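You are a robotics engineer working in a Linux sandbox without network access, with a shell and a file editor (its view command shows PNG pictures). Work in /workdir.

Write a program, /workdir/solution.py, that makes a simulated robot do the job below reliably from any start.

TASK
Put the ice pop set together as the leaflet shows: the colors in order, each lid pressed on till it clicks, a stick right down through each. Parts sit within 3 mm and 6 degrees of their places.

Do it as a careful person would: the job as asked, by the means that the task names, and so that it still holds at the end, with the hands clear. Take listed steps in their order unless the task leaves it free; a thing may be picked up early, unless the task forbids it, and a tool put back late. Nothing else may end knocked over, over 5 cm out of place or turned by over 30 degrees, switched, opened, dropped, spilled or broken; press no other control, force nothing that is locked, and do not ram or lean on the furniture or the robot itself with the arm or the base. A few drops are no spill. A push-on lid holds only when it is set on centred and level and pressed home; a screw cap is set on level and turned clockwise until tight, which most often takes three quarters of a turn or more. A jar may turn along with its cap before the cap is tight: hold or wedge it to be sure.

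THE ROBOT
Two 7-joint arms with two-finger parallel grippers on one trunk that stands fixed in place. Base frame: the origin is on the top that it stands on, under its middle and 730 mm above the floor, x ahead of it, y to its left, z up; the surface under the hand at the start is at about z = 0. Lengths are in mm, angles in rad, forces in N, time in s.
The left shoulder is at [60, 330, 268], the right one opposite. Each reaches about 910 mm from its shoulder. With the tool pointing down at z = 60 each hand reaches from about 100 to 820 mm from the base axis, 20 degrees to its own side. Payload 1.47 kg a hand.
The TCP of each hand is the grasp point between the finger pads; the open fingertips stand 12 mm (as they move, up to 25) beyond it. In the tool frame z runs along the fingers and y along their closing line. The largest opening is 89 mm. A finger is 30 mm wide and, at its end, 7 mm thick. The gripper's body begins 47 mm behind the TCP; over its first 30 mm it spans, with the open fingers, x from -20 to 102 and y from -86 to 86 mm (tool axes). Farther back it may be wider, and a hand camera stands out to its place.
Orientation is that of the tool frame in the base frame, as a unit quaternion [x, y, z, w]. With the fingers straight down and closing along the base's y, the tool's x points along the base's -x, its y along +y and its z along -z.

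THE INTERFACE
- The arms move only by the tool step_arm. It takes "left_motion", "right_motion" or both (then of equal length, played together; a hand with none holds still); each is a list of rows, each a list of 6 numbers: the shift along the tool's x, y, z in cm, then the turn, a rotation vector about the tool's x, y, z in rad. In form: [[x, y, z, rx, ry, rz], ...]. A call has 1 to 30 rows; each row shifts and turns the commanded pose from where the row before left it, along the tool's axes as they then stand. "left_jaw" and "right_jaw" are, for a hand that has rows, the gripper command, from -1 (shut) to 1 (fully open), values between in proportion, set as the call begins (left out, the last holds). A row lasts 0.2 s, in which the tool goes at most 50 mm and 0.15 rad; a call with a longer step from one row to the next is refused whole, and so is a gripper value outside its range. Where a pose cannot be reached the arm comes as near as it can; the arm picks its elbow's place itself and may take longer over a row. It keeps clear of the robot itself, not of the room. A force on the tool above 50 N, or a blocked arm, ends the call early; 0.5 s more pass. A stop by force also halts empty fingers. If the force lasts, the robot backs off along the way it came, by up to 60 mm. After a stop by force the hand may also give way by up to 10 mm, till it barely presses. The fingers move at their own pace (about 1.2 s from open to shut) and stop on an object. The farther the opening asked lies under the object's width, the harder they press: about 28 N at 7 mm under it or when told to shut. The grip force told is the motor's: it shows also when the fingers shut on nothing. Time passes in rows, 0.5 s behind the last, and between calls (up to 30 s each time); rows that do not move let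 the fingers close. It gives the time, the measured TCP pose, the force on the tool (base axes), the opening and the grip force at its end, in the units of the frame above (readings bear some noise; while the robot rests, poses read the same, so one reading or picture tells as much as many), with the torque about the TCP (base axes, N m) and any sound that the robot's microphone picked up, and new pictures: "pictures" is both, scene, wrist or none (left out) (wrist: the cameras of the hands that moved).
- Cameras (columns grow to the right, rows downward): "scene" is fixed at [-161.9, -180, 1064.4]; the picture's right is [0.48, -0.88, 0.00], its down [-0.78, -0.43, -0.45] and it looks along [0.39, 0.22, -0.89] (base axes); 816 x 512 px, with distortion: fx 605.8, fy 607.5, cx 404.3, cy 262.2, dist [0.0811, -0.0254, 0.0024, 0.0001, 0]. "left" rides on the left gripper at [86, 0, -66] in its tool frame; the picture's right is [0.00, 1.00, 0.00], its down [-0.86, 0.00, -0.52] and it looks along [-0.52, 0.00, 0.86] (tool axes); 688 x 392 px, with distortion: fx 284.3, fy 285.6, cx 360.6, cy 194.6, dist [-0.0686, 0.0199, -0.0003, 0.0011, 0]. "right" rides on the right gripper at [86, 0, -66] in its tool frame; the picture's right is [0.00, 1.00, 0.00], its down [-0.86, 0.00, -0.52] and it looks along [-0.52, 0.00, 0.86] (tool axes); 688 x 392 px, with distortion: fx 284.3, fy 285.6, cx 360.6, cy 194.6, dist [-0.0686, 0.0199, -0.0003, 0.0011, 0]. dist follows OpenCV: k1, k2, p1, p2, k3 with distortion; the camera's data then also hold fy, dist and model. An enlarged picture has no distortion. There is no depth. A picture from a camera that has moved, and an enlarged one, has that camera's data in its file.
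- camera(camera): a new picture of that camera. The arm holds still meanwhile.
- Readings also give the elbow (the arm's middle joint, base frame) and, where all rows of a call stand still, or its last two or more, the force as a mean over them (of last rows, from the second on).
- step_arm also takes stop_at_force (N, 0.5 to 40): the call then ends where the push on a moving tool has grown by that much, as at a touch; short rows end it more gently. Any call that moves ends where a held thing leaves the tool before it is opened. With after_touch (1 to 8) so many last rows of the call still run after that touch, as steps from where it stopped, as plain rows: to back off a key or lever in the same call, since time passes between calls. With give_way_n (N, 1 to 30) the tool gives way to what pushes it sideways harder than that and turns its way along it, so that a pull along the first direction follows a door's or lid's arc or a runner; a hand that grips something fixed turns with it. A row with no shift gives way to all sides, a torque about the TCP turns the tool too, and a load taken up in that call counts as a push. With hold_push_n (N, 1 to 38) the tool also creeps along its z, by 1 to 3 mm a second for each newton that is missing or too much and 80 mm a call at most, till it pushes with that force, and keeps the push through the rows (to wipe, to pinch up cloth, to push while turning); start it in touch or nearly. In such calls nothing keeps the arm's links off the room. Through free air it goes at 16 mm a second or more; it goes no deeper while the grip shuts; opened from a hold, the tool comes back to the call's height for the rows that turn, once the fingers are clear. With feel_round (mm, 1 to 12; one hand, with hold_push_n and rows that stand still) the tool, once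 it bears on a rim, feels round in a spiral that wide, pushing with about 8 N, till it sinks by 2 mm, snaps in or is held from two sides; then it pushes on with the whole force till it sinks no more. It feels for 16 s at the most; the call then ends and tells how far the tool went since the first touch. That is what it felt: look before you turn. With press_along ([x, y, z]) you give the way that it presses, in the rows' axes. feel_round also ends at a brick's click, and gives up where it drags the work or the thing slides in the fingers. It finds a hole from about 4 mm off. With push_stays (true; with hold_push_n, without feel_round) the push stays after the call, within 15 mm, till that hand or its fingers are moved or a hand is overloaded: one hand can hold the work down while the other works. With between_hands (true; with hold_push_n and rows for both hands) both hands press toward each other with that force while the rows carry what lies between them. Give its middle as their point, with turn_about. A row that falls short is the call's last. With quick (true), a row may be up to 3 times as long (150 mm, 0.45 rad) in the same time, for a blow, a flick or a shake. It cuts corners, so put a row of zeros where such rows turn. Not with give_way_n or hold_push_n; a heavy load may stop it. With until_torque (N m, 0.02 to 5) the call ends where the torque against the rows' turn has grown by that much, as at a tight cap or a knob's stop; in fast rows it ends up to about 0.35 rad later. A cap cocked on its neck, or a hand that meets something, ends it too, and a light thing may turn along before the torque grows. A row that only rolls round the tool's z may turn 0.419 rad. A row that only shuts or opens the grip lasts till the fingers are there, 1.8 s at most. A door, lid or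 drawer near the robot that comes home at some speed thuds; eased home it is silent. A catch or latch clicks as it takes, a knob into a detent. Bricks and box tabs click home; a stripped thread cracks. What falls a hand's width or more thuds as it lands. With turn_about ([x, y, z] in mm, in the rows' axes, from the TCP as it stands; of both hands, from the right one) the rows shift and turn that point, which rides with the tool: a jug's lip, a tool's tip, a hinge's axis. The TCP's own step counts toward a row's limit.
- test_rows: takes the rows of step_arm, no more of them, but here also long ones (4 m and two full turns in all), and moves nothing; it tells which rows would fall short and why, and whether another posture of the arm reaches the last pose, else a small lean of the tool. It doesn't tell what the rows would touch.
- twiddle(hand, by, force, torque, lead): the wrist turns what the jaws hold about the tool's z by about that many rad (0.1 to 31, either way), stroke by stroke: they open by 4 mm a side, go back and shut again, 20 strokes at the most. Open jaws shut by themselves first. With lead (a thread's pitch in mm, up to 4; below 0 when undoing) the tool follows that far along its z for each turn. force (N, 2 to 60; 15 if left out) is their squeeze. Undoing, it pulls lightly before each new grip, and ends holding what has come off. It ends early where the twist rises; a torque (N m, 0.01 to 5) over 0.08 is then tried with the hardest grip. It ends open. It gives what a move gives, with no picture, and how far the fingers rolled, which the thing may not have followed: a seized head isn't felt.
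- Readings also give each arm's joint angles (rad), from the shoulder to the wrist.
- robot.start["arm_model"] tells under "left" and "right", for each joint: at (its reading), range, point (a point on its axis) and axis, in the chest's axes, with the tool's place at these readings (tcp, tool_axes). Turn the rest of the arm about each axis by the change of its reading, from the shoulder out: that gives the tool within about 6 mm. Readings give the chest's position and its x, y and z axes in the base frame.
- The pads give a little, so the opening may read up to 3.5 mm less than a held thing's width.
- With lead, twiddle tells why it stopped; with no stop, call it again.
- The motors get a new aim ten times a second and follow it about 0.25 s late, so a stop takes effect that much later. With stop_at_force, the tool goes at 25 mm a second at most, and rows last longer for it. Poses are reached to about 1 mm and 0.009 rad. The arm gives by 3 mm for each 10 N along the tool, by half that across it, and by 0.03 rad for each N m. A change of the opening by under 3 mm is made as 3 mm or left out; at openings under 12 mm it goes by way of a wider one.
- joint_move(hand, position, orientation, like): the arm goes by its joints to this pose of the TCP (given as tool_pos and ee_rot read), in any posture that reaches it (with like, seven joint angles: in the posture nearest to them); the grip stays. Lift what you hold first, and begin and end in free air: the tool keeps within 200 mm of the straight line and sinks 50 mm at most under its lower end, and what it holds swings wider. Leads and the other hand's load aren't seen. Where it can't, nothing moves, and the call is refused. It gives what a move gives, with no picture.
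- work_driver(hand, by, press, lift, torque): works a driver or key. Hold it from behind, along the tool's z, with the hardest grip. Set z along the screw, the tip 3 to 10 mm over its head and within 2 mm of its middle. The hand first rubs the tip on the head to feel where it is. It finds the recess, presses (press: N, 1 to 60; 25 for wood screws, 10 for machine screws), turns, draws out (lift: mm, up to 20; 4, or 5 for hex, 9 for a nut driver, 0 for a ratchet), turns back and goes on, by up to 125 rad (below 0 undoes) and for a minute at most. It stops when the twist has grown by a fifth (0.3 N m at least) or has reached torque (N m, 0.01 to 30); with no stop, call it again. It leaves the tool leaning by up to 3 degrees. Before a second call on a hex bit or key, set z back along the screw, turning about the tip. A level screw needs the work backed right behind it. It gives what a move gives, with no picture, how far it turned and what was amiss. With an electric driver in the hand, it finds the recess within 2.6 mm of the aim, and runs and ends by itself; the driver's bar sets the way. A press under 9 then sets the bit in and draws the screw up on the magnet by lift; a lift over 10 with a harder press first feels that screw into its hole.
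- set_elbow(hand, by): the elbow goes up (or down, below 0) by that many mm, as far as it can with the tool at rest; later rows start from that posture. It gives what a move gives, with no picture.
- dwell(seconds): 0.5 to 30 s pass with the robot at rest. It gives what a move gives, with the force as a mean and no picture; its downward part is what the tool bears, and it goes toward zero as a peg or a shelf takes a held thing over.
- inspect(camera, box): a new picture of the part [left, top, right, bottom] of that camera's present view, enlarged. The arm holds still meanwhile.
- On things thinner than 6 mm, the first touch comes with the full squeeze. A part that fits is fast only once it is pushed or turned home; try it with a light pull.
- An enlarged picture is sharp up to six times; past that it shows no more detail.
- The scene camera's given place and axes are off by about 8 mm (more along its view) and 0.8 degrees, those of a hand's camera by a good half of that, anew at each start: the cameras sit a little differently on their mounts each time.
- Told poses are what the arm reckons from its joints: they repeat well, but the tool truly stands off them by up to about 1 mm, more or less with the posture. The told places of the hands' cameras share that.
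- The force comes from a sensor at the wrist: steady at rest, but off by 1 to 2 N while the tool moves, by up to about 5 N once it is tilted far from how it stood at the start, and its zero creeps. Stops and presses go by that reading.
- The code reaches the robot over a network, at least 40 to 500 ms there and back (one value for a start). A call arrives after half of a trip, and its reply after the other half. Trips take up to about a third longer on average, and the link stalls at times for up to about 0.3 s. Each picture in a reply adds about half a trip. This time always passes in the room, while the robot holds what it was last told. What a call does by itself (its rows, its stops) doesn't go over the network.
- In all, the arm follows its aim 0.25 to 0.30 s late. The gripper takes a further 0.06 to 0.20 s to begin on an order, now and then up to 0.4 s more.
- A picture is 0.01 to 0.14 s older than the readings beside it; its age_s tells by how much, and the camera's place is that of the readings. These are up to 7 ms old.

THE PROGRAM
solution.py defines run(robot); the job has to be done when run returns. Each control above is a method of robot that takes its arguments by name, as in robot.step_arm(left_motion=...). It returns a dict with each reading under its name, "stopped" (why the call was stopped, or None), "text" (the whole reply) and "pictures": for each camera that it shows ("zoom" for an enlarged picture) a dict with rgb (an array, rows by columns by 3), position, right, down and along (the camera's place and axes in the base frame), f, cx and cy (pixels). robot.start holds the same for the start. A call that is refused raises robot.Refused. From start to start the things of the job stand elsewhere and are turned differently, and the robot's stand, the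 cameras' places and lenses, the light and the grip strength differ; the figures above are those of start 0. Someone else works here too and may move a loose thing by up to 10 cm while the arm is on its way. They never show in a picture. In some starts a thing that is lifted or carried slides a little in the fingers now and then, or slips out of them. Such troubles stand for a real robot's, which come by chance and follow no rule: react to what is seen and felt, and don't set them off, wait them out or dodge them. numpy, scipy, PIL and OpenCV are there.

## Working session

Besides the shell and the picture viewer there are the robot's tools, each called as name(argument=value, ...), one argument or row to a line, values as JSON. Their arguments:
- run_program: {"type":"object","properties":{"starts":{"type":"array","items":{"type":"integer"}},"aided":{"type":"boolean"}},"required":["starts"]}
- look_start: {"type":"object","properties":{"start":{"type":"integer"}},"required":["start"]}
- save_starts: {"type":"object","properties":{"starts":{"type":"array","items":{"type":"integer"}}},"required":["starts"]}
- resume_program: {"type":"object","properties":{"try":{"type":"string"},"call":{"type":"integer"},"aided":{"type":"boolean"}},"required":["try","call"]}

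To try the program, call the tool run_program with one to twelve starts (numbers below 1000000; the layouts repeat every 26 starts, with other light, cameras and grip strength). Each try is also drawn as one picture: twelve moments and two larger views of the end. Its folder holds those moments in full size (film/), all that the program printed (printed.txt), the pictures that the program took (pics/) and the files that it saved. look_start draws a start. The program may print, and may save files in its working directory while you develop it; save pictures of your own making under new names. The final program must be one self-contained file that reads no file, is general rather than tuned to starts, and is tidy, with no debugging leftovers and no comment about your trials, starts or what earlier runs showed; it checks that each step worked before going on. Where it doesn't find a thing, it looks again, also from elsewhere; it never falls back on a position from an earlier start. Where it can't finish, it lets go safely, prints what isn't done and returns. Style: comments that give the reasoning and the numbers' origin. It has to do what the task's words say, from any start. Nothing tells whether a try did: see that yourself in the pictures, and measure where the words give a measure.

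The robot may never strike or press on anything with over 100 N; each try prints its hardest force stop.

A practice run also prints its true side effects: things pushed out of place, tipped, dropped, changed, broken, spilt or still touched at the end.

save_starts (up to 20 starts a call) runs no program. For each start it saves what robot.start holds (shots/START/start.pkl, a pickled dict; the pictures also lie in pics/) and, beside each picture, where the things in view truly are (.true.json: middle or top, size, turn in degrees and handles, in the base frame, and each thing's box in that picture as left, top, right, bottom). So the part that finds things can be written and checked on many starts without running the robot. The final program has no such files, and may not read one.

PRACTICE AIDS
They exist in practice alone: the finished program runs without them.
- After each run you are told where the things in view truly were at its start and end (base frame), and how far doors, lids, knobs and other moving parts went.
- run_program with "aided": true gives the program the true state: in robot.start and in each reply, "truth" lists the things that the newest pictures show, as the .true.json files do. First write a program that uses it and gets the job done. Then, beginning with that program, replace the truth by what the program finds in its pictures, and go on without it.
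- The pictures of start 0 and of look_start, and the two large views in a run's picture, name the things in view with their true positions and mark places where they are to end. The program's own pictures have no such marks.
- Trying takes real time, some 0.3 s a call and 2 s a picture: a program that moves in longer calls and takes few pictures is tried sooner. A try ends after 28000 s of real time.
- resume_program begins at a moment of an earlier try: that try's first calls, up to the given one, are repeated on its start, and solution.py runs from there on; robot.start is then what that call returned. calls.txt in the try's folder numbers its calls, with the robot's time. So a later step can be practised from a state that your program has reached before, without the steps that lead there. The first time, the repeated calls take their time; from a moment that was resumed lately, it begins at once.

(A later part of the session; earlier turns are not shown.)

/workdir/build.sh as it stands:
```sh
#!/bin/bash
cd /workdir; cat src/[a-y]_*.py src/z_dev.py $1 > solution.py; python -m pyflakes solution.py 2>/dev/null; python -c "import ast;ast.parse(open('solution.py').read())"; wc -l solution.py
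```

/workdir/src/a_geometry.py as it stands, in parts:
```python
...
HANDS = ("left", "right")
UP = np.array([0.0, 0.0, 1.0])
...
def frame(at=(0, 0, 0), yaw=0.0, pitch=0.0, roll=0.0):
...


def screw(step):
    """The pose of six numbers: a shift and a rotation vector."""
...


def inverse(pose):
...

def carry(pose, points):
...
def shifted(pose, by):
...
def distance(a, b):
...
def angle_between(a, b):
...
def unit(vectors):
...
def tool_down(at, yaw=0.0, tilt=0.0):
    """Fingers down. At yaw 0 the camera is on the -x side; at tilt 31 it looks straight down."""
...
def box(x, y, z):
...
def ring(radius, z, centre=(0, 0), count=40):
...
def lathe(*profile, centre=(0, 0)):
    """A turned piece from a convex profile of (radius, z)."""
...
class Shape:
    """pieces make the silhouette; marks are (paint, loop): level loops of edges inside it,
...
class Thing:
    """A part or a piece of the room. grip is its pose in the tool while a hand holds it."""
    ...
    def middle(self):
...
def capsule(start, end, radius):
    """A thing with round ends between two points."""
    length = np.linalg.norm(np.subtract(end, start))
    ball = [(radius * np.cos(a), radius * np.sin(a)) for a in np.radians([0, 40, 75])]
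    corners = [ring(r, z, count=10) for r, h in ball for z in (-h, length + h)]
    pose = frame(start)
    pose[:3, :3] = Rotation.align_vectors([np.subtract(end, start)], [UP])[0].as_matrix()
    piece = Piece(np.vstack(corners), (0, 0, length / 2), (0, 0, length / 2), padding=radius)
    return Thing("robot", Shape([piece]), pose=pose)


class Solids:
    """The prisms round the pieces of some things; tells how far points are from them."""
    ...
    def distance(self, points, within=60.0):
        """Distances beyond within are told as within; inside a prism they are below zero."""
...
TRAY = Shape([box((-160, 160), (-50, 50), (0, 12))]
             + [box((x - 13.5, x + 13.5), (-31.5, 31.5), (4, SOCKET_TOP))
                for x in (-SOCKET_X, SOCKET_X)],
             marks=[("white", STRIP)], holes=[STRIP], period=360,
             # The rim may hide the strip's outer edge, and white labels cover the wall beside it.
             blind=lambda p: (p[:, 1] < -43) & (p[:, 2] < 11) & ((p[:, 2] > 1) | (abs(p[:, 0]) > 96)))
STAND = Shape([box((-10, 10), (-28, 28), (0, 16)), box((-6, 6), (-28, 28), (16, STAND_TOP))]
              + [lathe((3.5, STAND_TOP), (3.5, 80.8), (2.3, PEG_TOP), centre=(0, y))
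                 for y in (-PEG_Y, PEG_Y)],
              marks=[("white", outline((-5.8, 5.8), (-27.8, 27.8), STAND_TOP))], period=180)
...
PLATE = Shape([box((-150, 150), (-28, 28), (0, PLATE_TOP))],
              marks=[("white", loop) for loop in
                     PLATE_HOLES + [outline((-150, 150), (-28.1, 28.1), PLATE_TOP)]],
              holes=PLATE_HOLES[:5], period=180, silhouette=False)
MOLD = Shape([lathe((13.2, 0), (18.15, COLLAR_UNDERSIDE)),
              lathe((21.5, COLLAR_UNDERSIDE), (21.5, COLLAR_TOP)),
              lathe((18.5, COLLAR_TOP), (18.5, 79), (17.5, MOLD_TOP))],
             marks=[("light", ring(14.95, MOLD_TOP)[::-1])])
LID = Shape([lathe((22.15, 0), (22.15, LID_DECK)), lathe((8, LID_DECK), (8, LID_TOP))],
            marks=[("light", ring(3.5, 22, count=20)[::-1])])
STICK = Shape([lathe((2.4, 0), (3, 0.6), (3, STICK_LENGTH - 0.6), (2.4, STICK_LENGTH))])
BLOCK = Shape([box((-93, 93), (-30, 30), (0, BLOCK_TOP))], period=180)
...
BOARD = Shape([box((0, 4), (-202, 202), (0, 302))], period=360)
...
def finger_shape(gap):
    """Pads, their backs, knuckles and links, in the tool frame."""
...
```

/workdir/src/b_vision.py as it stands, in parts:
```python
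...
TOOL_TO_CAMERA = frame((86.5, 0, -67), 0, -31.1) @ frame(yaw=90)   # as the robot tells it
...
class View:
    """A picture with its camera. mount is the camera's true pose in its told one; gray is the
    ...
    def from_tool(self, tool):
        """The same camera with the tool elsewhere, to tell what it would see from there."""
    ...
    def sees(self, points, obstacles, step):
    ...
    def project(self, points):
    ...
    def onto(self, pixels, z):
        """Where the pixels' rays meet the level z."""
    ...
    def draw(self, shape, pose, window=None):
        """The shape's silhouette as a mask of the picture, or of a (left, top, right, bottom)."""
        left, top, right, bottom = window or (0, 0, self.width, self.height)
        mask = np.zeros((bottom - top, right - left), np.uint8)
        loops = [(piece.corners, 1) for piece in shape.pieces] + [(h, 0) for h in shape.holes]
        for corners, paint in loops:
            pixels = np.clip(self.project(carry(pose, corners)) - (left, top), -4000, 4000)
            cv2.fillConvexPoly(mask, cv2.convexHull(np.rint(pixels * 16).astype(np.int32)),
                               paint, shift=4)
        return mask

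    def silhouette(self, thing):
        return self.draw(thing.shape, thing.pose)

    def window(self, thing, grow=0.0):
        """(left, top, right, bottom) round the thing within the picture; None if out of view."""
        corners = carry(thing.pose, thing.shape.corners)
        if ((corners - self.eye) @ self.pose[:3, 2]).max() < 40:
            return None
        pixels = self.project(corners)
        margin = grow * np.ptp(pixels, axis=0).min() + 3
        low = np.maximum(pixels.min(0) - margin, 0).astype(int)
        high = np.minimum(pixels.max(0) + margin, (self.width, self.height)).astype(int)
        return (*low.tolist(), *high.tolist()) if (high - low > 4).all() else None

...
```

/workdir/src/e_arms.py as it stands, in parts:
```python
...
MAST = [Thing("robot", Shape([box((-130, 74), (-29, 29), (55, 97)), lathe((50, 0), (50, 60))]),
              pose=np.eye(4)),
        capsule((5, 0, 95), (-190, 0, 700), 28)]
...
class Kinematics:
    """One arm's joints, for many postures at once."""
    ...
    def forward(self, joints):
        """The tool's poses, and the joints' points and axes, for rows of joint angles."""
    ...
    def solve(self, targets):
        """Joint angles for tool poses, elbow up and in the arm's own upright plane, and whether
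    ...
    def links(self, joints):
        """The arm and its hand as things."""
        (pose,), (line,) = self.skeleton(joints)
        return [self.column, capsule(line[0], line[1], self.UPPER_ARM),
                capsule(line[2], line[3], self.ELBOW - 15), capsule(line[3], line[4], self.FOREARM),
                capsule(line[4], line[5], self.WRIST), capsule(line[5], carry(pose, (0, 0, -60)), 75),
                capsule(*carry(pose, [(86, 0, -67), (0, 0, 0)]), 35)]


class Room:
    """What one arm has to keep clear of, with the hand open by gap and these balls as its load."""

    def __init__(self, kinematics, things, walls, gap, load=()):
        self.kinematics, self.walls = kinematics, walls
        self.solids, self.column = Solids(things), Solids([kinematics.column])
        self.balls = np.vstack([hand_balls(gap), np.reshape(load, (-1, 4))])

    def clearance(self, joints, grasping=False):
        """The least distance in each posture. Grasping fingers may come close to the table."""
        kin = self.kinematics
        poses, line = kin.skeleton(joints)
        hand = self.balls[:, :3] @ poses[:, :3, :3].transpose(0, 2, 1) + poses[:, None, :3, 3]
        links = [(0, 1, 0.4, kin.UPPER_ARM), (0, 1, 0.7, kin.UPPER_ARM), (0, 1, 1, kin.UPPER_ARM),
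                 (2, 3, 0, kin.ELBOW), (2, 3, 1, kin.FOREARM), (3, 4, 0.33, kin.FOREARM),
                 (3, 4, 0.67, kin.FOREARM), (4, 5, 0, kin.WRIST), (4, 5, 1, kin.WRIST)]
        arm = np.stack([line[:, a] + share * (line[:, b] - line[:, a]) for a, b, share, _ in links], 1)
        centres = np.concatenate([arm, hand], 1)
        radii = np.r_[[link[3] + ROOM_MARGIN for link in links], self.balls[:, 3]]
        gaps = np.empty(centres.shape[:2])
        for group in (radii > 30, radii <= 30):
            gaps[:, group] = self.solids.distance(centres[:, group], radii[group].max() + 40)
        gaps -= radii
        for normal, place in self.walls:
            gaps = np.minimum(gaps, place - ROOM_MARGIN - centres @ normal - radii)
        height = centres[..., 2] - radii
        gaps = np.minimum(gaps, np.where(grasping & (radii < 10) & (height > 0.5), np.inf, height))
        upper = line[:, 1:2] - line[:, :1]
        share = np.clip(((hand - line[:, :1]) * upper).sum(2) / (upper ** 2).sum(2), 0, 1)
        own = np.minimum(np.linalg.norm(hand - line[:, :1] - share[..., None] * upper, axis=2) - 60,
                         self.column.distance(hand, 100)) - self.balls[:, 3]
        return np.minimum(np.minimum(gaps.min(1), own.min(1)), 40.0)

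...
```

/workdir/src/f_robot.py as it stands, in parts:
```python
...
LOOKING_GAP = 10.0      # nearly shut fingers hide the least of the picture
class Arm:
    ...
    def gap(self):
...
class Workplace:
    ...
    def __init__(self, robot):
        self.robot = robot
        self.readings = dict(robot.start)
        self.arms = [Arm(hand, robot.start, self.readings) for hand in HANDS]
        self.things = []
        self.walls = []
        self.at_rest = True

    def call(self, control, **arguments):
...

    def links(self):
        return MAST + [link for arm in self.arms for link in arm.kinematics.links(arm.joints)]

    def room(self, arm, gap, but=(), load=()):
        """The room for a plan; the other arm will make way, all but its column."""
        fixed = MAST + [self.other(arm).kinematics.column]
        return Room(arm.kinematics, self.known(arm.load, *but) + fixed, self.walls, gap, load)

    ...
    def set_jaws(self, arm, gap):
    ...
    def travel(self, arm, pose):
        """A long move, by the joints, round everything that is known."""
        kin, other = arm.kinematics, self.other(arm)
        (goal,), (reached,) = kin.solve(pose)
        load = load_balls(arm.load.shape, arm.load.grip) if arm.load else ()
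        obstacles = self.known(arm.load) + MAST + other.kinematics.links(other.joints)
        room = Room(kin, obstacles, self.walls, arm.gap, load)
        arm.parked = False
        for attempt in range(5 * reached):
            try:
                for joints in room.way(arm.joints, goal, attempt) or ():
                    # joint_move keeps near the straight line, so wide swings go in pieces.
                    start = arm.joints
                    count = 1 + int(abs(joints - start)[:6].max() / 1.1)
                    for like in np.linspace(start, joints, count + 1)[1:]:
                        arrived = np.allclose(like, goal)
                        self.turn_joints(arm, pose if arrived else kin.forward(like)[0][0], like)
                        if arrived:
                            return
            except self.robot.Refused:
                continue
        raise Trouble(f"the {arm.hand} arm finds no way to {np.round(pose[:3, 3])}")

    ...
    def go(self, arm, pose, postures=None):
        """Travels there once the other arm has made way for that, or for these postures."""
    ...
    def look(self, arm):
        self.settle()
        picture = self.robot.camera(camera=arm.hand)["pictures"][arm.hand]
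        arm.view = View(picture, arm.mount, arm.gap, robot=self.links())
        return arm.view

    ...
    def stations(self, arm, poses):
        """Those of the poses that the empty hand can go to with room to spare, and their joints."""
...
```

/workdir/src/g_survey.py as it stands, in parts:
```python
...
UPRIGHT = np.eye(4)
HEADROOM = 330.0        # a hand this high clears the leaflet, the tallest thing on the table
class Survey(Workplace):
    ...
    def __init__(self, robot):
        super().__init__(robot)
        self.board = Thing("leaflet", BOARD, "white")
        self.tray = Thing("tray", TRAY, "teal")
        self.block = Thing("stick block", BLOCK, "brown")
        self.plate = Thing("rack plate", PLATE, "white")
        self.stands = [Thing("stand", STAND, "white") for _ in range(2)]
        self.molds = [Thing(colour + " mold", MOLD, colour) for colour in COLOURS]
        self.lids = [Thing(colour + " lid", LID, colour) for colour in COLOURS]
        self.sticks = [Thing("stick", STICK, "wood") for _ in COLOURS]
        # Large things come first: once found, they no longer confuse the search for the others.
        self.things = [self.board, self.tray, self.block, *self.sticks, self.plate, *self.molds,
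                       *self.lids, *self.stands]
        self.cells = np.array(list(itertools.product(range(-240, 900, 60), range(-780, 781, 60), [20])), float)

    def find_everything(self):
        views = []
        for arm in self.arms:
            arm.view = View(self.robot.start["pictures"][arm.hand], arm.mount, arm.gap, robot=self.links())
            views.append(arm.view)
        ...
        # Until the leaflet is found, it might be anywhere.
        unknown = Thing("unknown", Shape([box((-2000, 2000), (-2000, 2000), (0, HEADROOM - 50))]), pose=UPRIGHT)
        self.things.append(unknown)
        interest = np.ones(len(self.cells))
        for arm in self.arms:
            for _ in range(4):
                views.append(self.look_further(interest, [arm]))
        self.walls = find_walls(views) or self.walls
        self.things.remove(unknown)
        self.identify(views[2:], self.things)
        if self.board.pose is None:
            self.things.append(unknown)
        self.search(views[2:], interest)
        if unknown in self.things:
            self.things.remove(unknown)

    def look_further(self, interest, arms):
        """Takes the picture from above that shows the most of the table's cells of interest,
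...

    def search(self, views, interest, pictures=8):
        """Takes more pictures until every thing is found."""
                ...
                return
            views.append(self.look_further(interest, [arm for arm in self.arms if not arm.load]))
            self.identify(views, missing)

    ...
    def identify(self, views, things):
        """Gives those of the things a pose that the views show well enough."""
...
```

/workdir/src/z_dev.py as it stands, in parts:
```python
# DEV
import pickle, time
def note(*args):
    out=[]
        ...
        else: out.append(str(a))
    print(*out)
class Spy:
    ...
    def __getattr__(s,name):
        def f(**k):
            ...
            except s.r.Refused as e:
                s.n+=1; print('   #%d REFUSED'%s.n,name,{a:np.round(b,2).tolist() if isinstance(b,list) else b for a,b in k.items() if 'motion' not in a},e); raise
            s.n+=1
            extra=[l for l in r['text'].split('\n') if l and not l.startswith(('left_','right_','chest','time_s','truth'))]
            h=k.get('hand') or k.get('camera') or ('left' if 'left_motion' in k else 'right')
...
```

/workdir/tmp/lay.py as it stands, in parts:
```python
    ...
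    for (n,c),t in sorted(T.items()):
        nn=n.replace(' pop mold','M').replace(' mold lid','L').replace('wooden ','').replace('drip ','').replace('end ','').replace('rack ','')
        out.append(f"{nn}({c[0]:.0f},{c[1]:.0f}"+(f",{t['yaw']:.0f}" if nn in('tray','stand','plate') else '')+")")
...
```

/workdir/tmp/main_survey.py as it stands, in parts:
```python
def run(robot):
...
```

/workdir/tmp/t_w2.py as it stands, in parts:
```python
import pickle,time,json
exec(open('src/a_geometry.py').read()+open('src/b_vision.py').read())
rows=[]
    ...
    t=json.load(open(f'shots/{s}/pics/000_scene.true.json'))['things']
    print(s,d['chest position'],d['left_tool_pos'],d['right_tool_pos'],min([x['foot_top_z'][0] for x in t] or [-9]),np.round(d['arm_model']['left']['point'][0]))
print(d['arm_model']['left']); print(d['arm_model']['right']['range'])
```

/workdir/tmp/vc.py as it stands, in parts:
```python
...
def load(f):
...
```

```bash
cd /workdir && python - <<'E'
s=open('src/e_arms.py').read()
s=s.replace('''    def __init__(self, kinematics, things, walls, gap, load=()):
        self.kinematics, self.walls = kinematics, walls
''','''    def __init__(self, kinematics, things, walls, gap, load=(), floor=0.0):
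        self.kinematics, self.walls, self.floor = kinematics, walls, floor
''')
s=s.replace('''        height = centres[..., 2] - radii
''','''        height = centres[..., 2] - radii
        height[:, len(links):] -= self.floor
''')
s=s.replace('''    """What one arm has to keep clear of, with the hand open by gap and these balls as its load."""''','''    """What one arm has to keep clear of, with the hand open by gap and these balls as its load.
    The hand also keeps above the level floor."""''')
open('src/e_arms.py','w').write(s)
s=open('src/f_robot.py').read()
s=s.replace('''        self.walls = []
''','''        self.walls = []
        self.floor = 0.0            # the hands keep above this level
''')
s=s.replace("+ fixed, self.walls, gap, load)","+ fixed, self.walls, gap, load, self.floor)")
s=s.replace("self.walls, arm.gap, load)","self.walls, arm.gap, load, self.floor)")
open('src/f_robot.py','w').write(s)
s=open('src/g_survey.py').read()
s=s.replace('''        unknown = Thing("unknown", Shape([box((-2000, 2000), (-2000, 2000), (0, HEADROOM - 50))]), pose=UPRIGHT)
        self.things.append(unknown)
''','''        self.floor = HEADROOM - 50
''').replace('''        self.things.remove(unknown)
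        self.identify(views[2:], self.things)
        if self.board.pose is None:
            self.things.append(unknown)
        self.search(views[2:], interest)
        if unknown in self.things:
            self.things.remove(unknown)
''','''        self.identify(views[2:], self.things)
        self.search(views[2:], interest)
        self.floor = 0.0
''')
open('src/g_survey.py','w').write(s)
s=open('src/z_dev.py').read()
s=s.replace("import pickle, time\n","import pickle, time, builtins\nLOG=open('log.txt','w')\ndef log(*a): builtins.print(*a,file=LOG,flush=True)\n").replace("print(*out)","log(*out)").replace("print('   #","log('   #")
s=s.replace("'time_s','truth'))]","'time_s','truth')) and 'joints allow' not in l]")
open('src/z_dev.py','w').write(s)
s=open('tmp/main_survey.py').read()
s=s.replace("print(","log(")
open('tmp/main_survey.py','w').write(s)
E
cat > tmp/mock.py <<'E'
# offline stand-in for the robot: kinematics, flat-shaded pictures, crude grasping
import json,glob,pickle,time,sys,os
PAINT={'red':(170,25,20),'orange':(200,85,15),'yellow':(200,160,20),'green':(30,130,55),'purple':(95,40,140),'teal':(30,95,102),'brown':(60,32,20),'wood':(190,140,90),'white':(200,200,198)}
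class Mock:
    class Refused(Exception): pass
    def __init__(s,layout,things,wall):
        d=pickle.load(open(f'/workdir/shots/{layout}/start.pkl','rb')); s.d=d; s.things=things; s.wall=wall
        s.k={h:Kinematics(d,h) for h in HANDS}; s.q={h:np.array(d[h+'_joint angles']) for h in HANDS}; s.gap={h:88.8 for h in HANDS}; s.held={h:None for h in HANDS}; s.t=0
        s.cam={h:{k:v for k,v in d['pictures'][h].items() if k!='rgb'} for h in HANDS}
        s.start=dict(d); s.start.update(s.read()); s.start['pictures']={h:s.pic(h) for h in HANDS}
    def pose(s,h): return s.k[h].forward(s.q[h])[0][0]
    def read(s,stopped=None,text=''):
        r={'time_s':s.t,'stopped':stopped,'text':text}
        for h in HANDS:
            p=s.pose(h)
            if s.held[h]: s.held[h].pose=p@s.held[h].grip
            r.update({h+'_tool_pos':np.round(p[:3,3],1).tolist(),h+'_ee_rot':Rotation.from_matrix(p[:3,:3]).as_quat().tolist(),h+'_joint angles':s.q[h].tolist(),h+'_finger_gap':s.gap[h],h+'_contact_force':[0,0,0],h+'_ft_torque':[0,0,0],h+'_grasp_force':0})
        return r
    def pic(s,h,box=None):
        c=dict(s.cam[h]); p=s.pose(h)@TOOL_TO_CAMERA; c.update(position=p[:3,3],right=p[:3,0],down=p[:3,1],along=p[:3,2]); W,H=688,392
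        if box:
            z=688/(box[2]-box[0]); c.pop('dist'); c.pop('fy'); c.update(f=c['f']*z,cx=(c['cx']-box[0])*z,cy=(c['cy']-box[1])*z); H=int((box[3]-box[1])*z)
        c['rgb']=np.full((H,W,3),100,np.uint8); v=View(c,np.eye(4),s.gap[h],np.full(3,100.)); im=c['rgb']
        g=np.mgrid[0:W:4,0:H:4].T; P=v.onto(g.reshape(-1,2),0).reshape(g.shape[:2]+(3,))
        im[cv2.resize((P@s.wall[0]-s.wall[1]).astype(np.float32),(W,H))>0]=(170,115,55)
        def key(t):
            if t.shape in(BOARD,TRAY,BLOCK): return -100
            return t.middle[2]+(0 if t.shape is not PLATE else -40)
        for t in sorted(s.things,key=key):
            if not v.window(t): continue
            m=v.draw(t.shape,t.pose)>0
            if t.shape is STICK and t.pose[2,3]<30 and t.pose[2,2]>.9: m=v.draw(Shape([lathe((3,25 if t.pose[2,3]<10 else 85),(3,135))]),t.pose)>0
            im[m]=PAINT[t.paint]
            for paint,loop in t.shape.marks:
                px=np.rint(np.clip(v.project(carry(t.pose,loop)),-3000,3000)*16).astype(np.int32)
                if paint=='light': cv2.fillPoly(im,[px],tuple(int(x*.4) for x in PAINT[t.paint]),cv2.LINE_8,4)
                elif t.shape is TRAY: cv2.fillPoly(im,[px],PAINT['white'],cv2.LINE_8,4)
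        im[v.draw(finger_shape(s.gap[h]),s.pose(h))>0]=20
        return c
    def camera(s,camera): return {'pictures':{camera:s.pic(camera)},'text':''}
    def inspect(s,camera,box): return {'pictures':{'zoom':s.pic(camera,box)},'text':''}
    def dwell(s,seconds): s.t+=seconds; return s.read()
    def joint_move(s,hand,position,orientation,like): s.q[hand]=np.array(like); s.t+=2; return s.read()
    def test_rows(s,**k): return {'text':''}
    def step_arm(s,**k):
        h='left' if 'left_motion' in k else 'right'; p=s.pose(h); stopped=None; text=''
        assert 1<=len(k[h+'_motion'])<=30
        if h+'_jaw' in k:
            g=(k[h+'_jaw']+1)*44.4
            if s.held[h] and g>s.gap[h]: s.held[h]=None
            if not s.held[h]:
                for t in s.things:
                    if g<s.gap[h] and t.shape not in(BOARD,TRAY,BLOCK) and Solids([t]).distance(carry(p,[(0,0,15)]))[0]<1:
                        w={MOLD:37,LID:16,STICK:6,PLATE:56}.get(t.shape) or (12 if abs(p[:3,1]@t.pose[:3,0])>.7 else 56)
                        if g<w: s.held[h]=t; t.grip=inverse(p)@t.pose; g=w; break
                s.gap[h]=g
        for r in k[h+'_motion']:
            assert np.linalg.norm(r[:3])<=5 and np.linalg.norm(r[3:])<=.15
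            p=p@screw(np.r_[np.array(r[:3])*10,np.degrees(r[3:])]); s.t+=.2
        t=s.held[h]
        if t and ('stop_at_force' in k or 'hold_push_n' in k):
            tray=[x for x in s.things if x.shape is TRAY][0]; l=(inverse(tray.pose)@p@t.grip)[:3,3]
            z={STAND:4,PLATE:72,MOLD:20,LID:90,STICK:23}[t.shape] if abs(l[0])<160 and abs(l[1])<20 else 0
            if l[2]<z or 'hold_push_n' in k:
                p=shifted(p,(z-l[2])*UP); stopped='touch' if 'stop_at_force' in k else None; text='sound: a click' if t.shape is LID else ''
        q,ok=s.k[h].solve(p)
        if not ok[0]: print('MOCK unreachable',h,p[:3,3].round(),q.round(2))
        if distance(p,s.pose(h))>1e-6 or angle_between(p,s.pose(h))>1e-6: s.q[h]=q[0]
        return s.read(stopped,text)
E
cat > tmp/mk.py <<'E'
import sys,glob,os,pickle
main=sys.argv[1]; os.makedirs('/workdir/tmp/mock',exist_ok=True)
src=''.join(open(f).read() for f in sorted(glob.glob('/workdir/src/[a-z]_*.py')))+open('/workdir/'+main).read()+open('/workdir/tmp/mock.py').read()
for L in map(int,sys.argv[2:]):
    os.makedirs(f'/workdir/tmp/mock/{L}',exist_ok=True); os.chdir(f'/workdir/tmp/mock/{L}'); open('s.py','w').write(src)
    exec(compile(src,'s.py','exec'))
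    lay=pickle.load(open('/workdir/tmp/layouts.pkl','rb'))[L]
    S={'leaflet':(BOARD,'white'),'tray':(TRAY,'teal'),'stick block':(BLOCK,'brown'),'rack plate':(PLATE,'white'),'stand':(STAND,'white'),'stick':(STICK,'wood')}
    th=[Thing(n,*(S.get(n) or (MOLD if 'mold' in n else LID,n.split()[0])),p) for n,p in lay['things']]
    t=time.time(); m=Mock(L,th,lay['walls'][0]); print('== layout',L,flush=True)
    run(m); print('   sim %.0f s, cpu %.0f s'%(m.t,time.time()-t),flush=True)
E
python - <<'E'
exec(open('/workdir/tmp/dev.py').read())
L=pickle.load(open('/workdir/tmp/lay.pkl','rb'))[0]
N={'drip tray':'tray','end stand':'stand','wooden stick':'stick','rack plate':'rack plate'}
th=[(N.get(t['name']) or t['name'].replace(' pop','').replace(' mold lid',' lid'),frame((*t['centre'][:2],t['foot_top_z'][0]),t['yaw'])) for t in L]
th+=[('leaflet',frame((481,0,0),0,29)),('stick block',frame((412,-280,0),-77)),('green lid',frame((255,-185,0))),('orange lid',frame((180,-520,0))),('purple lid',frame((330,-450,0)))]
pickle.dump({0:dict(things=th,walls=[(np.array([1.,0,0]),695)])},open('/workdir/tmp/layouts.pkl','wb'))
E
python tmp/mk.py tmp/main_survey.py 0; cut -c1-200 tmp/mock/0/log.txt
```

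```text
== layout 0
MOCK unreachable left [442. 341. 360.] [[-0.03 -0.32  0.    1.99  0.    1.48  3.11]]
   #1 t=1.8 step_ l [441.7, 341.0, 360.0] F [0, 0, 0] gap 10.000000000000002 q [-0.03, -0.32, 0.0, 1.99, 0.0, 1.48, 3.11] {'left_jaw': -0.7747747747747747}  
   #2 camera left 
   #3 t=3.2 step_ r [488.6, -90.6, 360.0] F [0, 0, 0] gap 10.000000000000002 q [0.51, 0.05, 0.0, 1.61, -0.0, 1.49, -2.63] {'right_jaw': -0.7747747747747747}  
   #4 camera right 
   #5 t=5.2 joint r [439.9, -434.7, 375.3] F [0, 0, 0] gap 10.000000000000002 q [-0.27, -0.27, 0.0, 1.9, -0.0, 1.51, -1.32]   
   #6 t=7.2 joint r [210.0, -589.8, 360.0] F [0, 0, 0] gap 10.000000000000002 q [-1.05, -0.6, 0.0, 2.2, 0.0, 1.54, -0.0]   
   #7 t=9.2 joint l [397.5, 144.2, 359.1] F [0, 0, 0] gap 10.000000000000002 q [0.66, -0.26, 0.0, 1.94, -0.26, 1.55, 2.51]   
   #8 t=11.2 joint l [260.0, -16.4, 375.0] F [0, 0, 0] gap 10.000000000000002 q [1.36, -0.19, 0.0, 1.89, -0.51, 1.62, 1.9]   
   #10 camera left 
   #11 t=13.7 joint l [361.0, 199.9, 381.8] F [0, 0, 0] gap 10.000000000000002 q [0.79, -0.41, 0.0, 2.06, -0.5, 1.7, 1.95]   
   #12 t=15.7 joint l [311.1, 397.3, 375.0] F [0, 0, 0] gap 10.000000000000002 q [0.22, -0.63, 0.0, 2.23, -0.49, 1.78, 2.01]   
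   #14 camera left 
   #15 t=18.2 joint r [280.0, -711.1, 460.0] F [0, 0, 0] gap 10.000000000000002 q [-1.05, -0.03, 0.0, 1.4, 0.0, 1.77, -0.0]   
   #16 t=20.2 joint l [395.8, 116.7, 405.2] F [0, 0, 0] gap 10.000000000000002 q [0.88, -0.17, 0.0, 1.78, -0.51, 1.72, 1.9]   
   #17 t=22.2 joint l [199.8, -191.6, 375.0] F [0, 0, 0] gap 10.000000000000002 q [1.55, 0.29, 0.0, 1.33, -0.53, 1.65, 1.8]   
   #19 camera left 
   #20 t=24.7 joint r [124.2, -694.4, 360.0] F [0, 0, 0] gap 10.000000000000002 q [-1.4, -0.36, 0.0, 2.02, 0.0, 1.48, -0.0]   
   #21 t=26.7 joint l [60.0, -70.0, 375.0] F [0, 0, 0] gap 10.000000000000002 q [1.26, -0.19, 0.0, 1.89, 0.51, 1.62, -1.9]   
   #23 camera left 
   #24 t=29.2 joint l [357.2, 124.0, 367.4] F [0, 0, 0] gap 10.000000000000002 q [0.37, -0.33, 0.0, 1.99, 0.34, 1.59, -1.27]   
   #25 t=31.2 joint l [364.0, 452.5, 362.3] F [0, 0, 0] gap 10.000000000000002 q [-0.51, -0.46, 0.0, 2.09, 0.17, 1.57, -0.63]   
   #26 t=33.2 joint l [112.1, 625.4, 360.0] F [0, 0, 0] gap 10.000000000000002 q [-1.4, -0.59, 0.0, 2.2, 0.0, 1.54, 0.0]   
   #27 t=35.2 joint r [243.8, -513.8, 375.0] F [0, 0, 0] gap 10.000000000000002 q [-0.3, -0.63, 0.0, 2.23, -0.49, 1.78, 2.01]   
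   #29 camera right 
   #30 t=37.7 joint r [460.0, -330.0, 375.0] F [0, 0, 0] gap 10.000000000000002 q [-0.0, -0.68, 0.0, 2.42, 0.0, 0.86, -0.0]   
   #32 camera right 
   #33 t=40.2 joint l [-91.4, 592.2, 411.4] F [0, 0, 0] gap 10.000000000000002 q [-2.09, -0.54, 0.0, 2.01, 0.0, 1.67, 0.0]   
   #34 t=42.2 joint l [-221.9, 432.6, 460.0] F [0, 0, 0] gap 10.000000000000002 q [-2.79, -0.49, 0.0, 1.82, 0.0, 1.81, 0.0]   
   #35 t=44.2 joint r [329.5, 15.2, 403.5] F [0, 0, 0] gap 10.000000000000002 q [0.78, -0.3, 0.0, 1.93, 0.26, 1.31, -0.89]   
   #36 t=46.2 joint r [-61.6, 124.0, 435.0] F [0, 0, 0] gap 10.000000000000002 q [1.55, 0.08, 0.0, 1.43, 0.53, 1.77, -1.78]   
   #37 t=48.2 joint r [-79.8, 191.6, 375.0] F [0, 0, 0] gap 10.000000000000002 q [1.6, 0.29, 0.0, 1.33, 0.53, 1.65, -1.8]   
   #39 camera right 
   #40 t=50.7 joint r [-61.6, 124.0, 435.0] F [0, 0, 0] gap 10.000000000000002 q [1.55, 0.08, 0.0, 1.43, 0.53, 1.77, -1.78]   
   #41 t=52.7 joint r [381.5, -9.4, 422.4] F [0, 0, 0] gap 10.000000000000002 q [0.5, 0.01, 0.0, 1.55, 0.53, 1.73, -1.81]   
   #42 t=54.7 joint r [481.8, -443.9, 408.1] F [0, 0, 0] gap 10.000000000000002 q [-0.56, -0.06, 0.0, 1.66, 0.52, 1.69, -1.84]   
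   #43 t=56.7 joint r [167.8, -734.8, 392.3] F [0, 0, 0] gap 10.000000000000002 q [-1.61, -0.13, 0.0, 1.78, 0.52, 1.66, -1.87]   
   #44 t=58.7 joint r [-222.8, -612.8, 375.0] F [0, 0, 0] gap 10.000000000000002 q [-2.67, -0.19, 0.0, 1.89, 0.51, 1.62, -1.9]   
   #46 camera right 
   #47 t=61.2 joint r [-34.4, -660.8, 364.6] F [0, 0, 0] gap 10.000000000000002 q [-2.03, -0.39, 0.0, 2.04, 0.26, 1.58, -0.95]   
   #48 t=63.2 joint r [112.1, -625.4, 360.0] F [0, 0, 0] gap 10.000000000000002 q [-1.4, -0.6, 0.0, 2.2, 0.0, 1.54, -0.0]   
   #49 t=65.2 joint l [-18.2, 682.9, 412.6] F [0, 0, 0] gap 10.000000000000002 q [-1.79, -0.58, 0.0, 2.12, 0.0, 1.33, 0.0]   
   #50 t=67.2 joint l [342.8, 612.8, 375.0] F [0, 0, 0] gap 10.000000000000002 q [-0.79, -0.68, 0.0, 2.42, 0.0, 0.86, 0.0]   
   #52 camera left 
   #53 t=69.7 joint l [102.7, 654.1, 384.0] F [0, 0, 0] gap 10.000000000000002 q [-1.44, -0.95, 0.0, 2.53, -0.0, 1.02, 0.0]   
   #54 t=71.7 joint l [-70.0, 555.2, 375.0] F [0, 0, 0] gap 10.000000000000002 q [-2.09, -1.23, 0.0, 2.64, -0.0, 1.19, 0.0]   
   #56 camera left 
   #57 t=74.2 joint l [225.0, 615.8, 440.0] F [0, 0, 0] gap 10.000000000000002 q [-1.05, -0.42, 0.0, 1.84, 0.0, 1.73, 0.0]   
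   #58 t=76.2 joint l [320.0, 330.0, 375.0] F [0, 0, 0] gap 10.000000000000002 q [0.0, -1.23, 0.0, 2.64, -0.0, 1.19, 0.0]   
   #60 camera left 
   #61 t=78.7 joint l [272.0, 507.9, 371.0] F [0, 0, 0] gap 10.000000000000002 q [-0.7, -0.91, 0.0, 2.42, 0.0, 1.36, 0.0]   
   #62 t=80.7 joint l [112.1, 625.4, 360.0] F [0, 0, 0] gap 10.000000000000002 q [-1.4, -0.59, 0.0, 2.2, 0.0, 1.54, 0.0]   
   #63 t=82.7 joint r [342.8, -612.8, 375.0] F [0, 0, 0] gap 10.000000000000002 q [-0.79, -0.68, 0.0, 2.42, 0.0, 0.86, -0.0]   
   #65 camera right 
   #66 t=85.2 joint r [112.1, -625.4, 360.0] F [0, 0, 0] gap 10.000000000000002 q [-1.4, -0.6, 0.0, 2.2, 0.0, 1.54, -0.0]   
   #67 t=87.2 joint l [-7.3, 581.1, 375.0] F [0, 0, 0] gap 10.000000000000002 q [-1.35, -0.63, 0.0, 2.23, -0.49, 1.78, 2.01]   
   #69 camera left 
   #70 t=89.7 joint l [112.1, 625.4, 360.0] F [0, 0, 0] gap 10.000000000000002 q [-1.4, -0.59, 0.0, 2.2, 0.0, 1.54, 0.0]   
   #71 t=91.7 joint r [-7.3, -581.1, 375.0] F [0, 0, 0] gap 10.000000000000002 q [-1.35, -0.63, 0.0, 2.23, -0.49, 1.78, 2.01]   
   #73 camera right 
   #74 t=94.2 joint r [112.1, -625.4, 360.0] F [0, 0, 0] gap 10.000000000000002 q [-1.4, -0.6, 0.0, 2.2, 0.0, 1.54, -0.0]   
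   #75 t=96.2 joint l [360.1, 521.2, 359.9] F [0, 0, 0] gap 10.000000000000002 q [-0.57, -0.64, 0.0, 2.31, 0.0, 1.2, 0.0]   
   #76 t=98.2 joint l [446.4, 226.5, 375.0] F [0, 0, 0] gap 10.000000000000002 q [0.26, -0.68, 0.0, 2.42, 0.0, 0.86, 0.0]   
   #78 camera left 
   #79 t=100.7 joint l [360.1, 521.2, 359.9] F [0, 0, 0] gap 10.000000000000002 q [-0.57, -0.64, 0.0, 2.31, 0.0, 1.2, 0.0]   
   #80 t=102.7 joint l [112.1, 625.4, 360.0] F [0, 0, 0] gap 10.000000000000002 q [-1.4, -0.59, 0.0, 2.2, 0.0, 1.54, 0.0]   
   #81 t=104.7 joint r [272.0, -507.9, 371.0] F [0, 0, 0] gap 10.000000000000002 q [-0.7, -0.91, 0.0, 2.42, 0.0, 1.36, -0.0]   
   #82 t=106.7 joint r [320.0, -330.0, 375.0] F [0, 0, 0] gap 10.000000000000002 q [-0.0, -1.23, 0.0, 2.64, 0.0, 1.19, -0.0]   
   #84 camera right 
walls [(array([1., 0., 0.]), np.float64(695.6197950686347))] cpu 14.481213975000001
leaflet None
tray None
stick block None
stick None
stick None
stick None
stick None
stick None
rack plate None
red mold None
orange mold None
yellow mold None
green mold None
purple mold None
red lid None
orange lid None
yellow lid None
green lid None
purple lid None
stand None
stand NoneTraceback (most recent call last):
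  File "/workdir/tmp/mk.py", line 11, in <module>
    run(m); print('   sim %.0f s, cpu %.0f s'%(m.t,time.time()-t),flush=True)
    ~~~^^^
  File "s.py", line 1308, in run
    for arm in w.arms[::-1]: w.calibrate(arm)
                             ~~~~~~~~~~~^^^^^
  File "s.py", line 1241, in calibrate
    poses.append(tool_down(thing.middle - carry(camera, (0, -0.2 * reach, reach)), yaw, tilt))
                           ^^^^^^^^^^^^
  File "s.py", line 151, in middle
    return carry(self.pose, self.shape.middle)
  File "s.py", line 48, in carry
    return np.asarray(points, float) @ pose[:3, :3].T + pose[:3, 3]
                                       ~~~~^^^^^^^^
TypeError: 'NoneType' object is not subscriptable
```

```bash
cd /workdir && python - <<'E'
s=open('src/b_vision.py').read()
old=s[s.index("        for corners, paint in loops:"):s.index("    def silhouette(self")]
new='''        for corners, paint in loops:
            pixels = self._in_front(carry(pose, corners))
            if len(pixels):
                hull = cv2.convexHull(np.rint((pixels - (left, top)) * 16).astype(np.int32))
                cv2.fillConvexPoly(mask, hull, paint, shift=4)
        return mask

    def _in_front(self, points):
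        """The pixels of those points that are in front of the camera."""
        return np.clip(self.project(points[(points - self.eye) @ self.pose[:3, 2] > 5]), -8000, 8000)

'''
s=s.replace(old,new)
old=s[s.index("        corners = carry(thing.pose, thing.shape.corners)"):s.index("        margin = grow")]
new='''        pixels = self._in_front(carry(thing.pose, thing.shape.corners))
        if not len(pixels):
            return None
'''
s=s.replace(old,new)
open('src/b_vision.py','w').write(s)
s=open('src/a_geometry.py').read()
s=s.replace('''for r, h in ball for z in (-h, length + h)]
''','''for r, h in ball for z in (-h, length + h)]
    corners += [ring(radius, z, count=10) for z in np.arange(60, length, 60)]
''')
open('src/a_geometry.py','w').write(s)
s=open('src/e_arms.py').read()
s=s.replace('''"""The arm and its hand as things."""''','''"""The arm as things; the last three are its wrist and hand."""''')
open('src/e_arms.py','w').write(s)
s=open('src/f_robot.py').read()
s=s.replace('''    def links(self):
        return MAST + [link for arm in self.arms for link in arm.kinematics.links(arm.joints)]
''','''    def links(self, arm):
        """What this arm's camera may see of the robot."""
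        other = self.other(arm)
        return MAST + arm.kinematics.links(arm.joints)[:-3] + other.kinematics.links(other.joints)
''').replace("self.links()","self.links(arm)")
open('src/f_robot.py','w').write(s)
s=open('src/g_survey.py').read()
s=s.replace("self.links()","self.links(arm)")
s=s.replace('''            for _ in range(4):
                views.append(self.look_further(interest, [arm]))
''','''            views += self.look_further(interest, [arm], 4)
''')
s=s.replace("views.append(self.look_further(interest, [arm for arm in self.arms if not arm.load]))","views += self.look_further(interest, [arm for arm in self.arms if not arm.load])")
old=s[s.index("    def look_further"):s.index("    def search(self")]
new='''    def look_further(self, interest, arms, count=1):
        """Takes those pictures from above that show the most of the table's cells of interest,
        and lowers the interest in what they show."""
        shoulders = np.array([arm.kinematics.shoulder for arm in self.arms])
        wanted = np.linalg.norm(self.cells[:, None, :2] - shoulders[:, :2], axis=2).min(1) < 780
        for normal, place in self.walls:
            wanted &= self.cells @ normal < place
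        fixed = Solids(MAST + [arm.kinematics.column for arm in self.arms]
                       + [self.board] * (self.board.pose is not None))
        options, shows = [], []
        for arm in arms:
            foot = arm.kinematics.shoulder * (1, 1, 0)
            bearings = np.sign(foot[1]) * np.arange(-120, 91, 15)
            poses = [tool_down(carry(frame(foot, bearing), (radius, 0, HEADROOM + 45)), bearing + turn, 31)
                     for bearing in bearings for radius in (260, 400, 540) for turn in (90, 180, 270)]
            for pose, joints in zip(*self.stations(arm, poses)):
                if pose[1, 3] * np.sign(foot[1]) > -120:      # the far side is the other arm's
                    view = arm.view.from_tool(pose)
                    shown = unit(self.cells - view.eye)[:, 2] ** 4 * wanted
                    shown[shown < 0.1] = 0
                    shown[shown > 0] *= view.sees(self.cells[shown > 0], fixed, 50)
                    options.append((arm, pose, joints))
                    shows.append(shown)
        chosen = []
        while options and len(chosen) < count:
            chosen.append((np.array(shows) @ interest).argmax())
            interest *= 1 - 0.8 * shows[chosen[-1]]
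            shows[chosen[-1]] = 0 * interest
        views = []
        for arm, pose, _ in sorted((options[k] for k in chosen),
                                   key=lambda option: abs(option[2][0] - 2.5)):
            try:
                self.go(arm, pose)
            except Trouble:
                continue
            if arm.gap > LOOKING_GAP + 5:
                self.set_jaws(arm, LOOKING_GAP)
            views.append(self.look(arm))
        return views

'''
s=s.replace(old,new)
open('src/g_survey.py','w').write(s)
E
python tmp/mk.py tmp/main_survey.py 0; grep -v "^   #" tmp/mock/0/log.txt | cut -c1-200; grep -c "^   #" tmp/mock/0/log.txt
```

```text
== layout 0
MOCK unreachable left [442. 341. 360.] [[-0.03 -0.32  0.    1.99  0.    1.48  3.11]]
   sim 77 s, cpu 21 s
identify leaflet 0.88 0.78 [0.88, 2.43] [480.5, 0.6, -0.0, -0.1, 29.0, -0.0]
identify tray 0.96 0.87 [0.96, 3.85] [260.4, 24.0, 0.0, -83.9, 0.0, 0.0]
identify stick block 0.81 0.92 [0.81, 4.93] [411.9, -279.9, 0.0, 103.1, 0.0, -0.0]
identify rack plate 0.89 0.77 [0.9, 3.72] [405.0, 1.0, 0.0, 84.9, -0.0, -0.0]
identify red mold 0.93 0.82 [0.96, 3.54] [450.1, 248.0, 0.0, 0.0, 0.0, -0.0]
identify orange mold 0.94 0.74 [0.94, 4.29] [112.8, -6.1, -0.0, 0.0, -0.0, -0.0]
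identify yellow mold 0.94 0.80 [0.96, 3.63] [72.1, 193.0, -0.0, -0.0, 0.0, -0.0]
identify green mold 0.92 0.84 [0.94, 4.18] [230.0, 307.0, 0.0, 0.0, 0.0, 0.0]
identify purple mold 0.93 0.80 [0.95, 4.33] [79.1, 75.1, 0.0, -0.0, -0.0, -0.0]
identify red lid 0.94 0.99 [0.97, 6.34] [262.0, -291.8, 0.0, 0.0, -0.0, -0.0]
identify orange lid 0.94 0.95 [0.95, 3.07] [180.0, -520.2, 0.0, 0.0, -0.0, -0.0]
identify yellow lid 0.94 0.99 [0.96, 4.26] [75.0, -197.1, 0.0, -0.0, 0.0, -0.0]
identify green lid 0.94 0.97 [0.94, 6.12] [255.0, -185.0, 0.0, 0.0, -0.0, 0.0]
identify purple lid 0.94 0.97 [0.95, 5.35] [330.0, -450.0, 0.0, -0.0, -0.0, -0.0]
identify stand 0.89 0.73 [0.88, 3.71] [330.7, 374.1, -0.0, 132.5, 0.0, 0.0]
identify stand 0.90 0.69 [0.91, 2.74] [364.1, 297.6, -0.0, 67.1, 0.0, -0.0]
walls [(array([1., 0., 0.]), np.float64(696.4504768354162))] cpu 21.012098170999998
leaflet [480.5, 0.6, -0.0, -0.1, 29.0, -0.0]
tray [260.4, 24.0, 0.0, -83.9, 0.0, 0.0]
stick block [411.9, -279.9, 0.0, 103.1, 0.0, -0.0]
stick [428.2, -350.0, 5.0, 103.1, 0.0, -0.0]
stick [420.1, -314.9, 5.0, 103.1, 0.0, -0.0]
stick [411.9, -279.9, 5.0, 103.1, 0.0, -0.0]
stick [403.8, -244.8, 5.0, 103.1, 0.0, -0.0]
stick [395.6, -209.7, 5.0, 103.1, 0.0, -0.0]
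rack plate [405.0, 1.0, 0.0, 84.9, -0.0, -0.0]
red mold [450.1, 248.0, 0.0, 0.0, 0.0, -0.0]
orange mold [112.8, -6.1, -0.0, 0.0, -0.0, -0.0]
yellow mold [72.1, 193.0, -0.0, -0.0, 0.0, -0.0]
green mold [230.0, 307.0, 0.0, 0.0, 0.0, 0.0]
purple mold [79.1, 75.1, 0.0, -0.0, -0.0, -0.0]
red lid [262.0, -291.8, 0.0, 0.0, -0.0, -0.0]
orange lid [180.0, -520.2, 0.0, 0.0, -0.0, -0.0]
yellow lid [75.0, -197.1, 0.0, -0.0, 0.0, -0.0]
green lid [255.0, -185.0, 0.0, 0.0, -0.0, 0.0]
purple lid [330.0, -450.0, 0.0, -0.0, -0.0, -0.0]
stand [330.7, 374.1, -0.0, 132.5, 0.0, 0.0]
stand [364.1, 297.6, -0.0, 67.1, 0.0, -0.0]
calibrate right rack plate 4 0.86 [405.0, 1.0, 0.1, 84.7, -0.0, -0.1] [0.2, -0.1, 0.4, 0.3, -0.1, -0.0]
calibrate left rack plate 4 0.86 [405.0, 1.0, 0.0, 84.6, -0.1, -0.1] [0.1, -0.1, 0.4, 0.4, -0.1, -0.0]
cpu 23.691418189
53
```

```bash
cd /workdir && ./build.sh tmp/main_survey.py
```

```text
1325 solution.py
```

run_program(
  starts=[6,11,12],
)

```text
start 6: the program crashed; ended at 77 s after 25 calls; force stops 0; side effects: none; picture: runs/012_start6/film.png
truly, at the start (base frame, mm): drip tray middle [244.0, -138.0, 9.0], turned -50.0 degrees; end stand middle [-118.0, 86.0, 41.0], turned 8.0 degrees; end stand middle [54.0, -137.0, 41.0], turned 163.0 degrees; rack plate middle [358.0, -60.0, 5.0], turned -34.0 degrees; red pop mold middle [212.0, 104.0, 40.0], turned -100.0 degrees; wooden stick middle [506.0, -227.0, 73.0], turned -28.0 degrees; orange pop mold middle [223.0, -337.0, 40.0], turned 158.0 degrees; wooden stick middle [538.0, -245.0, 73.0], turned -28.0 degrees; yellow pop mold middle [89.0, 74.0, 40.0], turned 80.0 degrees; wooden stick middle [570.0, -262.0, 73.0], turned -28.0 degrees; green pop mold middle [128.0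, -240.0, 40.0], turned -59.0 degrees; wooden stick middle [601.0, -279.0, 73.0], turned -28.0 degrees; purple pop mold middle [92.0, 196.0, 40.0], turned 8.0 degrees; wooden stick middle [633.0, -296.0, 73.0], turned -28.0 degrees; red mold lid middle [469.0, -372.0, 12.0], turned -43.0 degrees; orange mold lid middle [317.0, -541.0, 12.0], turned 121.0 degrees
truly, at the end (base frame, mm): drip tray middle [244.0, -138.0, 9.0], turned -50.0 degrees; end stand middle [-118.0, 86.0, 41.0], turned 8.0 degrees; end stand middle [54.0, -137.0, 41.0], turned 163.0 degrees; rack plate middle [358.0, -60.0, 5.0], turned -34.0 degrees; red pop mold middle [212.0, 104.0, 40.0], turned -100.0 degrees; wooden stick middle [506.0, -227.0, 73.0], turned -28.0 degrees; orange pop mold middle [223.0, -337.0, 40.0], turned 158.0 degrees; wooden stick middle [538.0, -245.0, 73.0], turned -28.0 degrees; yellow pop mold middle [89.0, 74.0, 40.0], turned 80.0 degrees; wooden stick middle [570.0, -262.0, 73.0], turned -28.0 degrees; green pop mold middle [128.0, -240.0, 40.0], turned -59.0 degrees; wooden stick middle [601.0, -279.0, 73.0], turned -28.0 degrees; purple pop mold middle [92.0, 196.0, 40.0], turned 8.0 degrees; wooden stick middle [633.0, -296.0, 73.0], turned -28.0 degrees; red mold lid middle [469.0, -372.0, 12.0], turned -43.0 degrees; orange mold lid middle [317.0, -541.0, 12.0], turned 121.0 degrees
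Traceback (most recent call last):
  File "solution.py", line 1321, in run
    for arm in w.arms[::-1]: w.calibrate(arm)
                             ~~~~~~~~~~~^^^^^
  File "solution.py", line 1278, in calibrate
    raise Trouble(f"the {arm.hand} camera could not be calibrated")
<run_path>.Trouble: the right camera could not be calibrated

start 11: the program ran to its end; ended at 141 s after 76 calls; force stops 0; side effects: none; picture: runs/012_start11/film.png
truly, at the start (base frame, mm): drip tray middle [238.0, -47.0, 9.0], turned 99.0 degrees; end stand middle [407.0, 264.0, 41.0], turned -60.0 degrees; end stand middle [72.0, 244.0, 41.0], turned 60.0 degrees; rack plate middle [453.0, 35.0, 5.0], turned 90.0 degrees; red pop mold middle [248.0, 224.0, 40.0], turned -77.0 degrees; wooden stick middle [423.0, -306.0, 73.0], turned -97.0 degrees; orange pop mold middle [310.0, 325.0, 40.0], turned -53.0 degrees; wooden stick middle [419.0, -342.0, 73.0], turned -97.0 degrees; yellow pop mold middle [86.0, 92.0, 40.0], turned 169.0 degrees; wooden stick middle [414.0, -377.0, 73.0], turned -97.0 degrees; green pop mold middle [178.0, 354.0, 40.0], turned 112.0 degrees; wooden stick middle [410.0, -413.0, 73.0], turned -97.0 degrees; purple pop mold middle [333.0, 189.0, 40.0], turned 17.0 degrees; wooden stick middle [405.0, -449.0, 73.0], turned -97.0 degrees; red mold lid middle [427.0, -243.0, 12.0], turned -89.0 degrees; orange mold lid middle [329.0, -503.0, 12.0], turned -2.0 degrees
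truly, at the end (base frame, mm): drip tray middle [238.0, -47.0, 9.0], turned 99.0 degrees; end stand middle [407.0, 264.0, 41.0], turned -60.0 degrees; end stand middle [72.0, 244.0, 41.0], turned 60.0 degrees; rack plate middle [453.0, 35.0, 5.0], turned 90.0 degrees; red pop mold middle [248.0, 224.0, 40.0], turned -77.0 degrees; wooden stick middle [423.0, -306.0, 73.0], turned -97.0 degrees; orange pop mold middle [310.0, 325.0, 40.0], turned -53.0 degrees; wooden stick middle [419.0, -342.0, 73.0], turned -97.0 degrees; yellow pop mold middle [86.0, 92.0, 40.0], turned 169.0 degrees; wooden stick middle [414.0, -377.0, 73.0], turned -97.0 degrees; green pop mold middle [178.0, 354.0, 40.0], turned 112.0 degrees; wooden stick middle [410.0, -413.0, 73.0], turned -97.0 degrees; purple pop mold middle [333.0, 189.0, 40.0], turned 17.0 degrees; wooden stick middle [405.0, -449.0, 73.0], turned -97.0 degrees; red mold lid middle [427.0, -243.0, 12.0], turned -89.0 degrees; orange mold lid middle [329.0, -503.0, 12.0], turned -2.0 degrees

start 12: the program crashed; ended at 80 s after 23 calls; force stops 0; side effects: none; picture: runs/012_start12/film.png
truly, at the start (base frame, mm): drip tray middle [358.0, -146.0, 9.0], turned -49.0 degrees; end stand middle [158.0, 12.0, 41.0], turned 33.0 degrees; end stand middle [522.0, -48.0, 41.0], turned -154.0 degrees; rack plate middle [473.0, -100.0, 5.0], turned -42.0 degrees; red pop mold middle [139.0, -216.0, 40.0], turned -38.0 degrees; wooden stick middle [666.0, -200.0, 73.0], turned -31.0 degrees; orange pop mold middle [280.0, -306.0, 40.0], turned 68.0 degrees; wooden stick middle [697.0, -219.0, 73.0], turned -31.0 degrees; yellow pop mold middle [210.0, 145.0, 40.0], turned -104.0 degrees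; wooden stick middle [728.0, -237.0, 73.0], turned -31.0 degrees; green pop mold middle [108.0, 127.0, 40.0], turned -9.0 degrees; wooden stick middle [759.0, -255.0, 73.0], turned -31.0 degrees; purple pop mold middle [22.0, -129.0, 40.0], turned 40.0 degrees; wooden stick middle [790.0, -274.0, 73.0], turned -31.0 degrees; red mold lid middle [521.0, -334.0, 12.0], turned -56.0 degrees; orange mold lid middle [483.0, -589.0, 12.0], turned 127.0 degrees
truly, at the end (base frame, mm): drip tray middle [358.0, -146.0, 9.0], turned -49.0 degrees; end stand middle [158.0, 12.0, 41.0], turned 33.0 degrees; end stand middle [522.0, -48.0, 41.0], turned -154.0 degrees; rack plate middle [473.0, -100.0, 5.0], turned -42.0 degrees; red pop mold middle [139.0, -216.0, 40.0], turned -38.0 degrees; wooden stick middle [666.0, -200.0, 73.0], turned -31.0 degrees; orange pop mold middle [280.0, -306.0, 40.0], turned 68.0 degrees; wooden stick middle [697.0, -219.0, 73.0], turned -31.0 degrees; yellow pop mold middle [210.0, 145.0, 40.0], turned -104.0 degrees; wooden stick middle [728.0, -237.0, 73.0], turned -31.0 degrees; green pop mold middle [108.0, 127.0, 40.0], turned -9.0 degrees; wooden stick middle [759.0, -255.0, 73.0], turned -31.0 degrees; purple pop mold middle [22.0, -129.0, 40.0], turned 40.0 degrees; wooden stick middle [790.0, -274.0, 73.0], turned -31.0 degrees; red mold lid middle [521.0, -334.0, 12.0], turned -56.0 degrees; orange mold lid middle [483.0, -589.0, 12.0], turned 127.0 degrees
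Traceback (most recent call last):
  File "solution.py", line 1321, in run
    for arm in w.arms[::-1]: w.calibrate(arm)
                             ~~~~~~~~~~~^^^^^
  File "solution.py", line 1278, in calibrate
    raise Trouble(f"the {arm.hand} camera could not be calibrated")
<run_path>.Trouble: the right camera could not be calibrated
```

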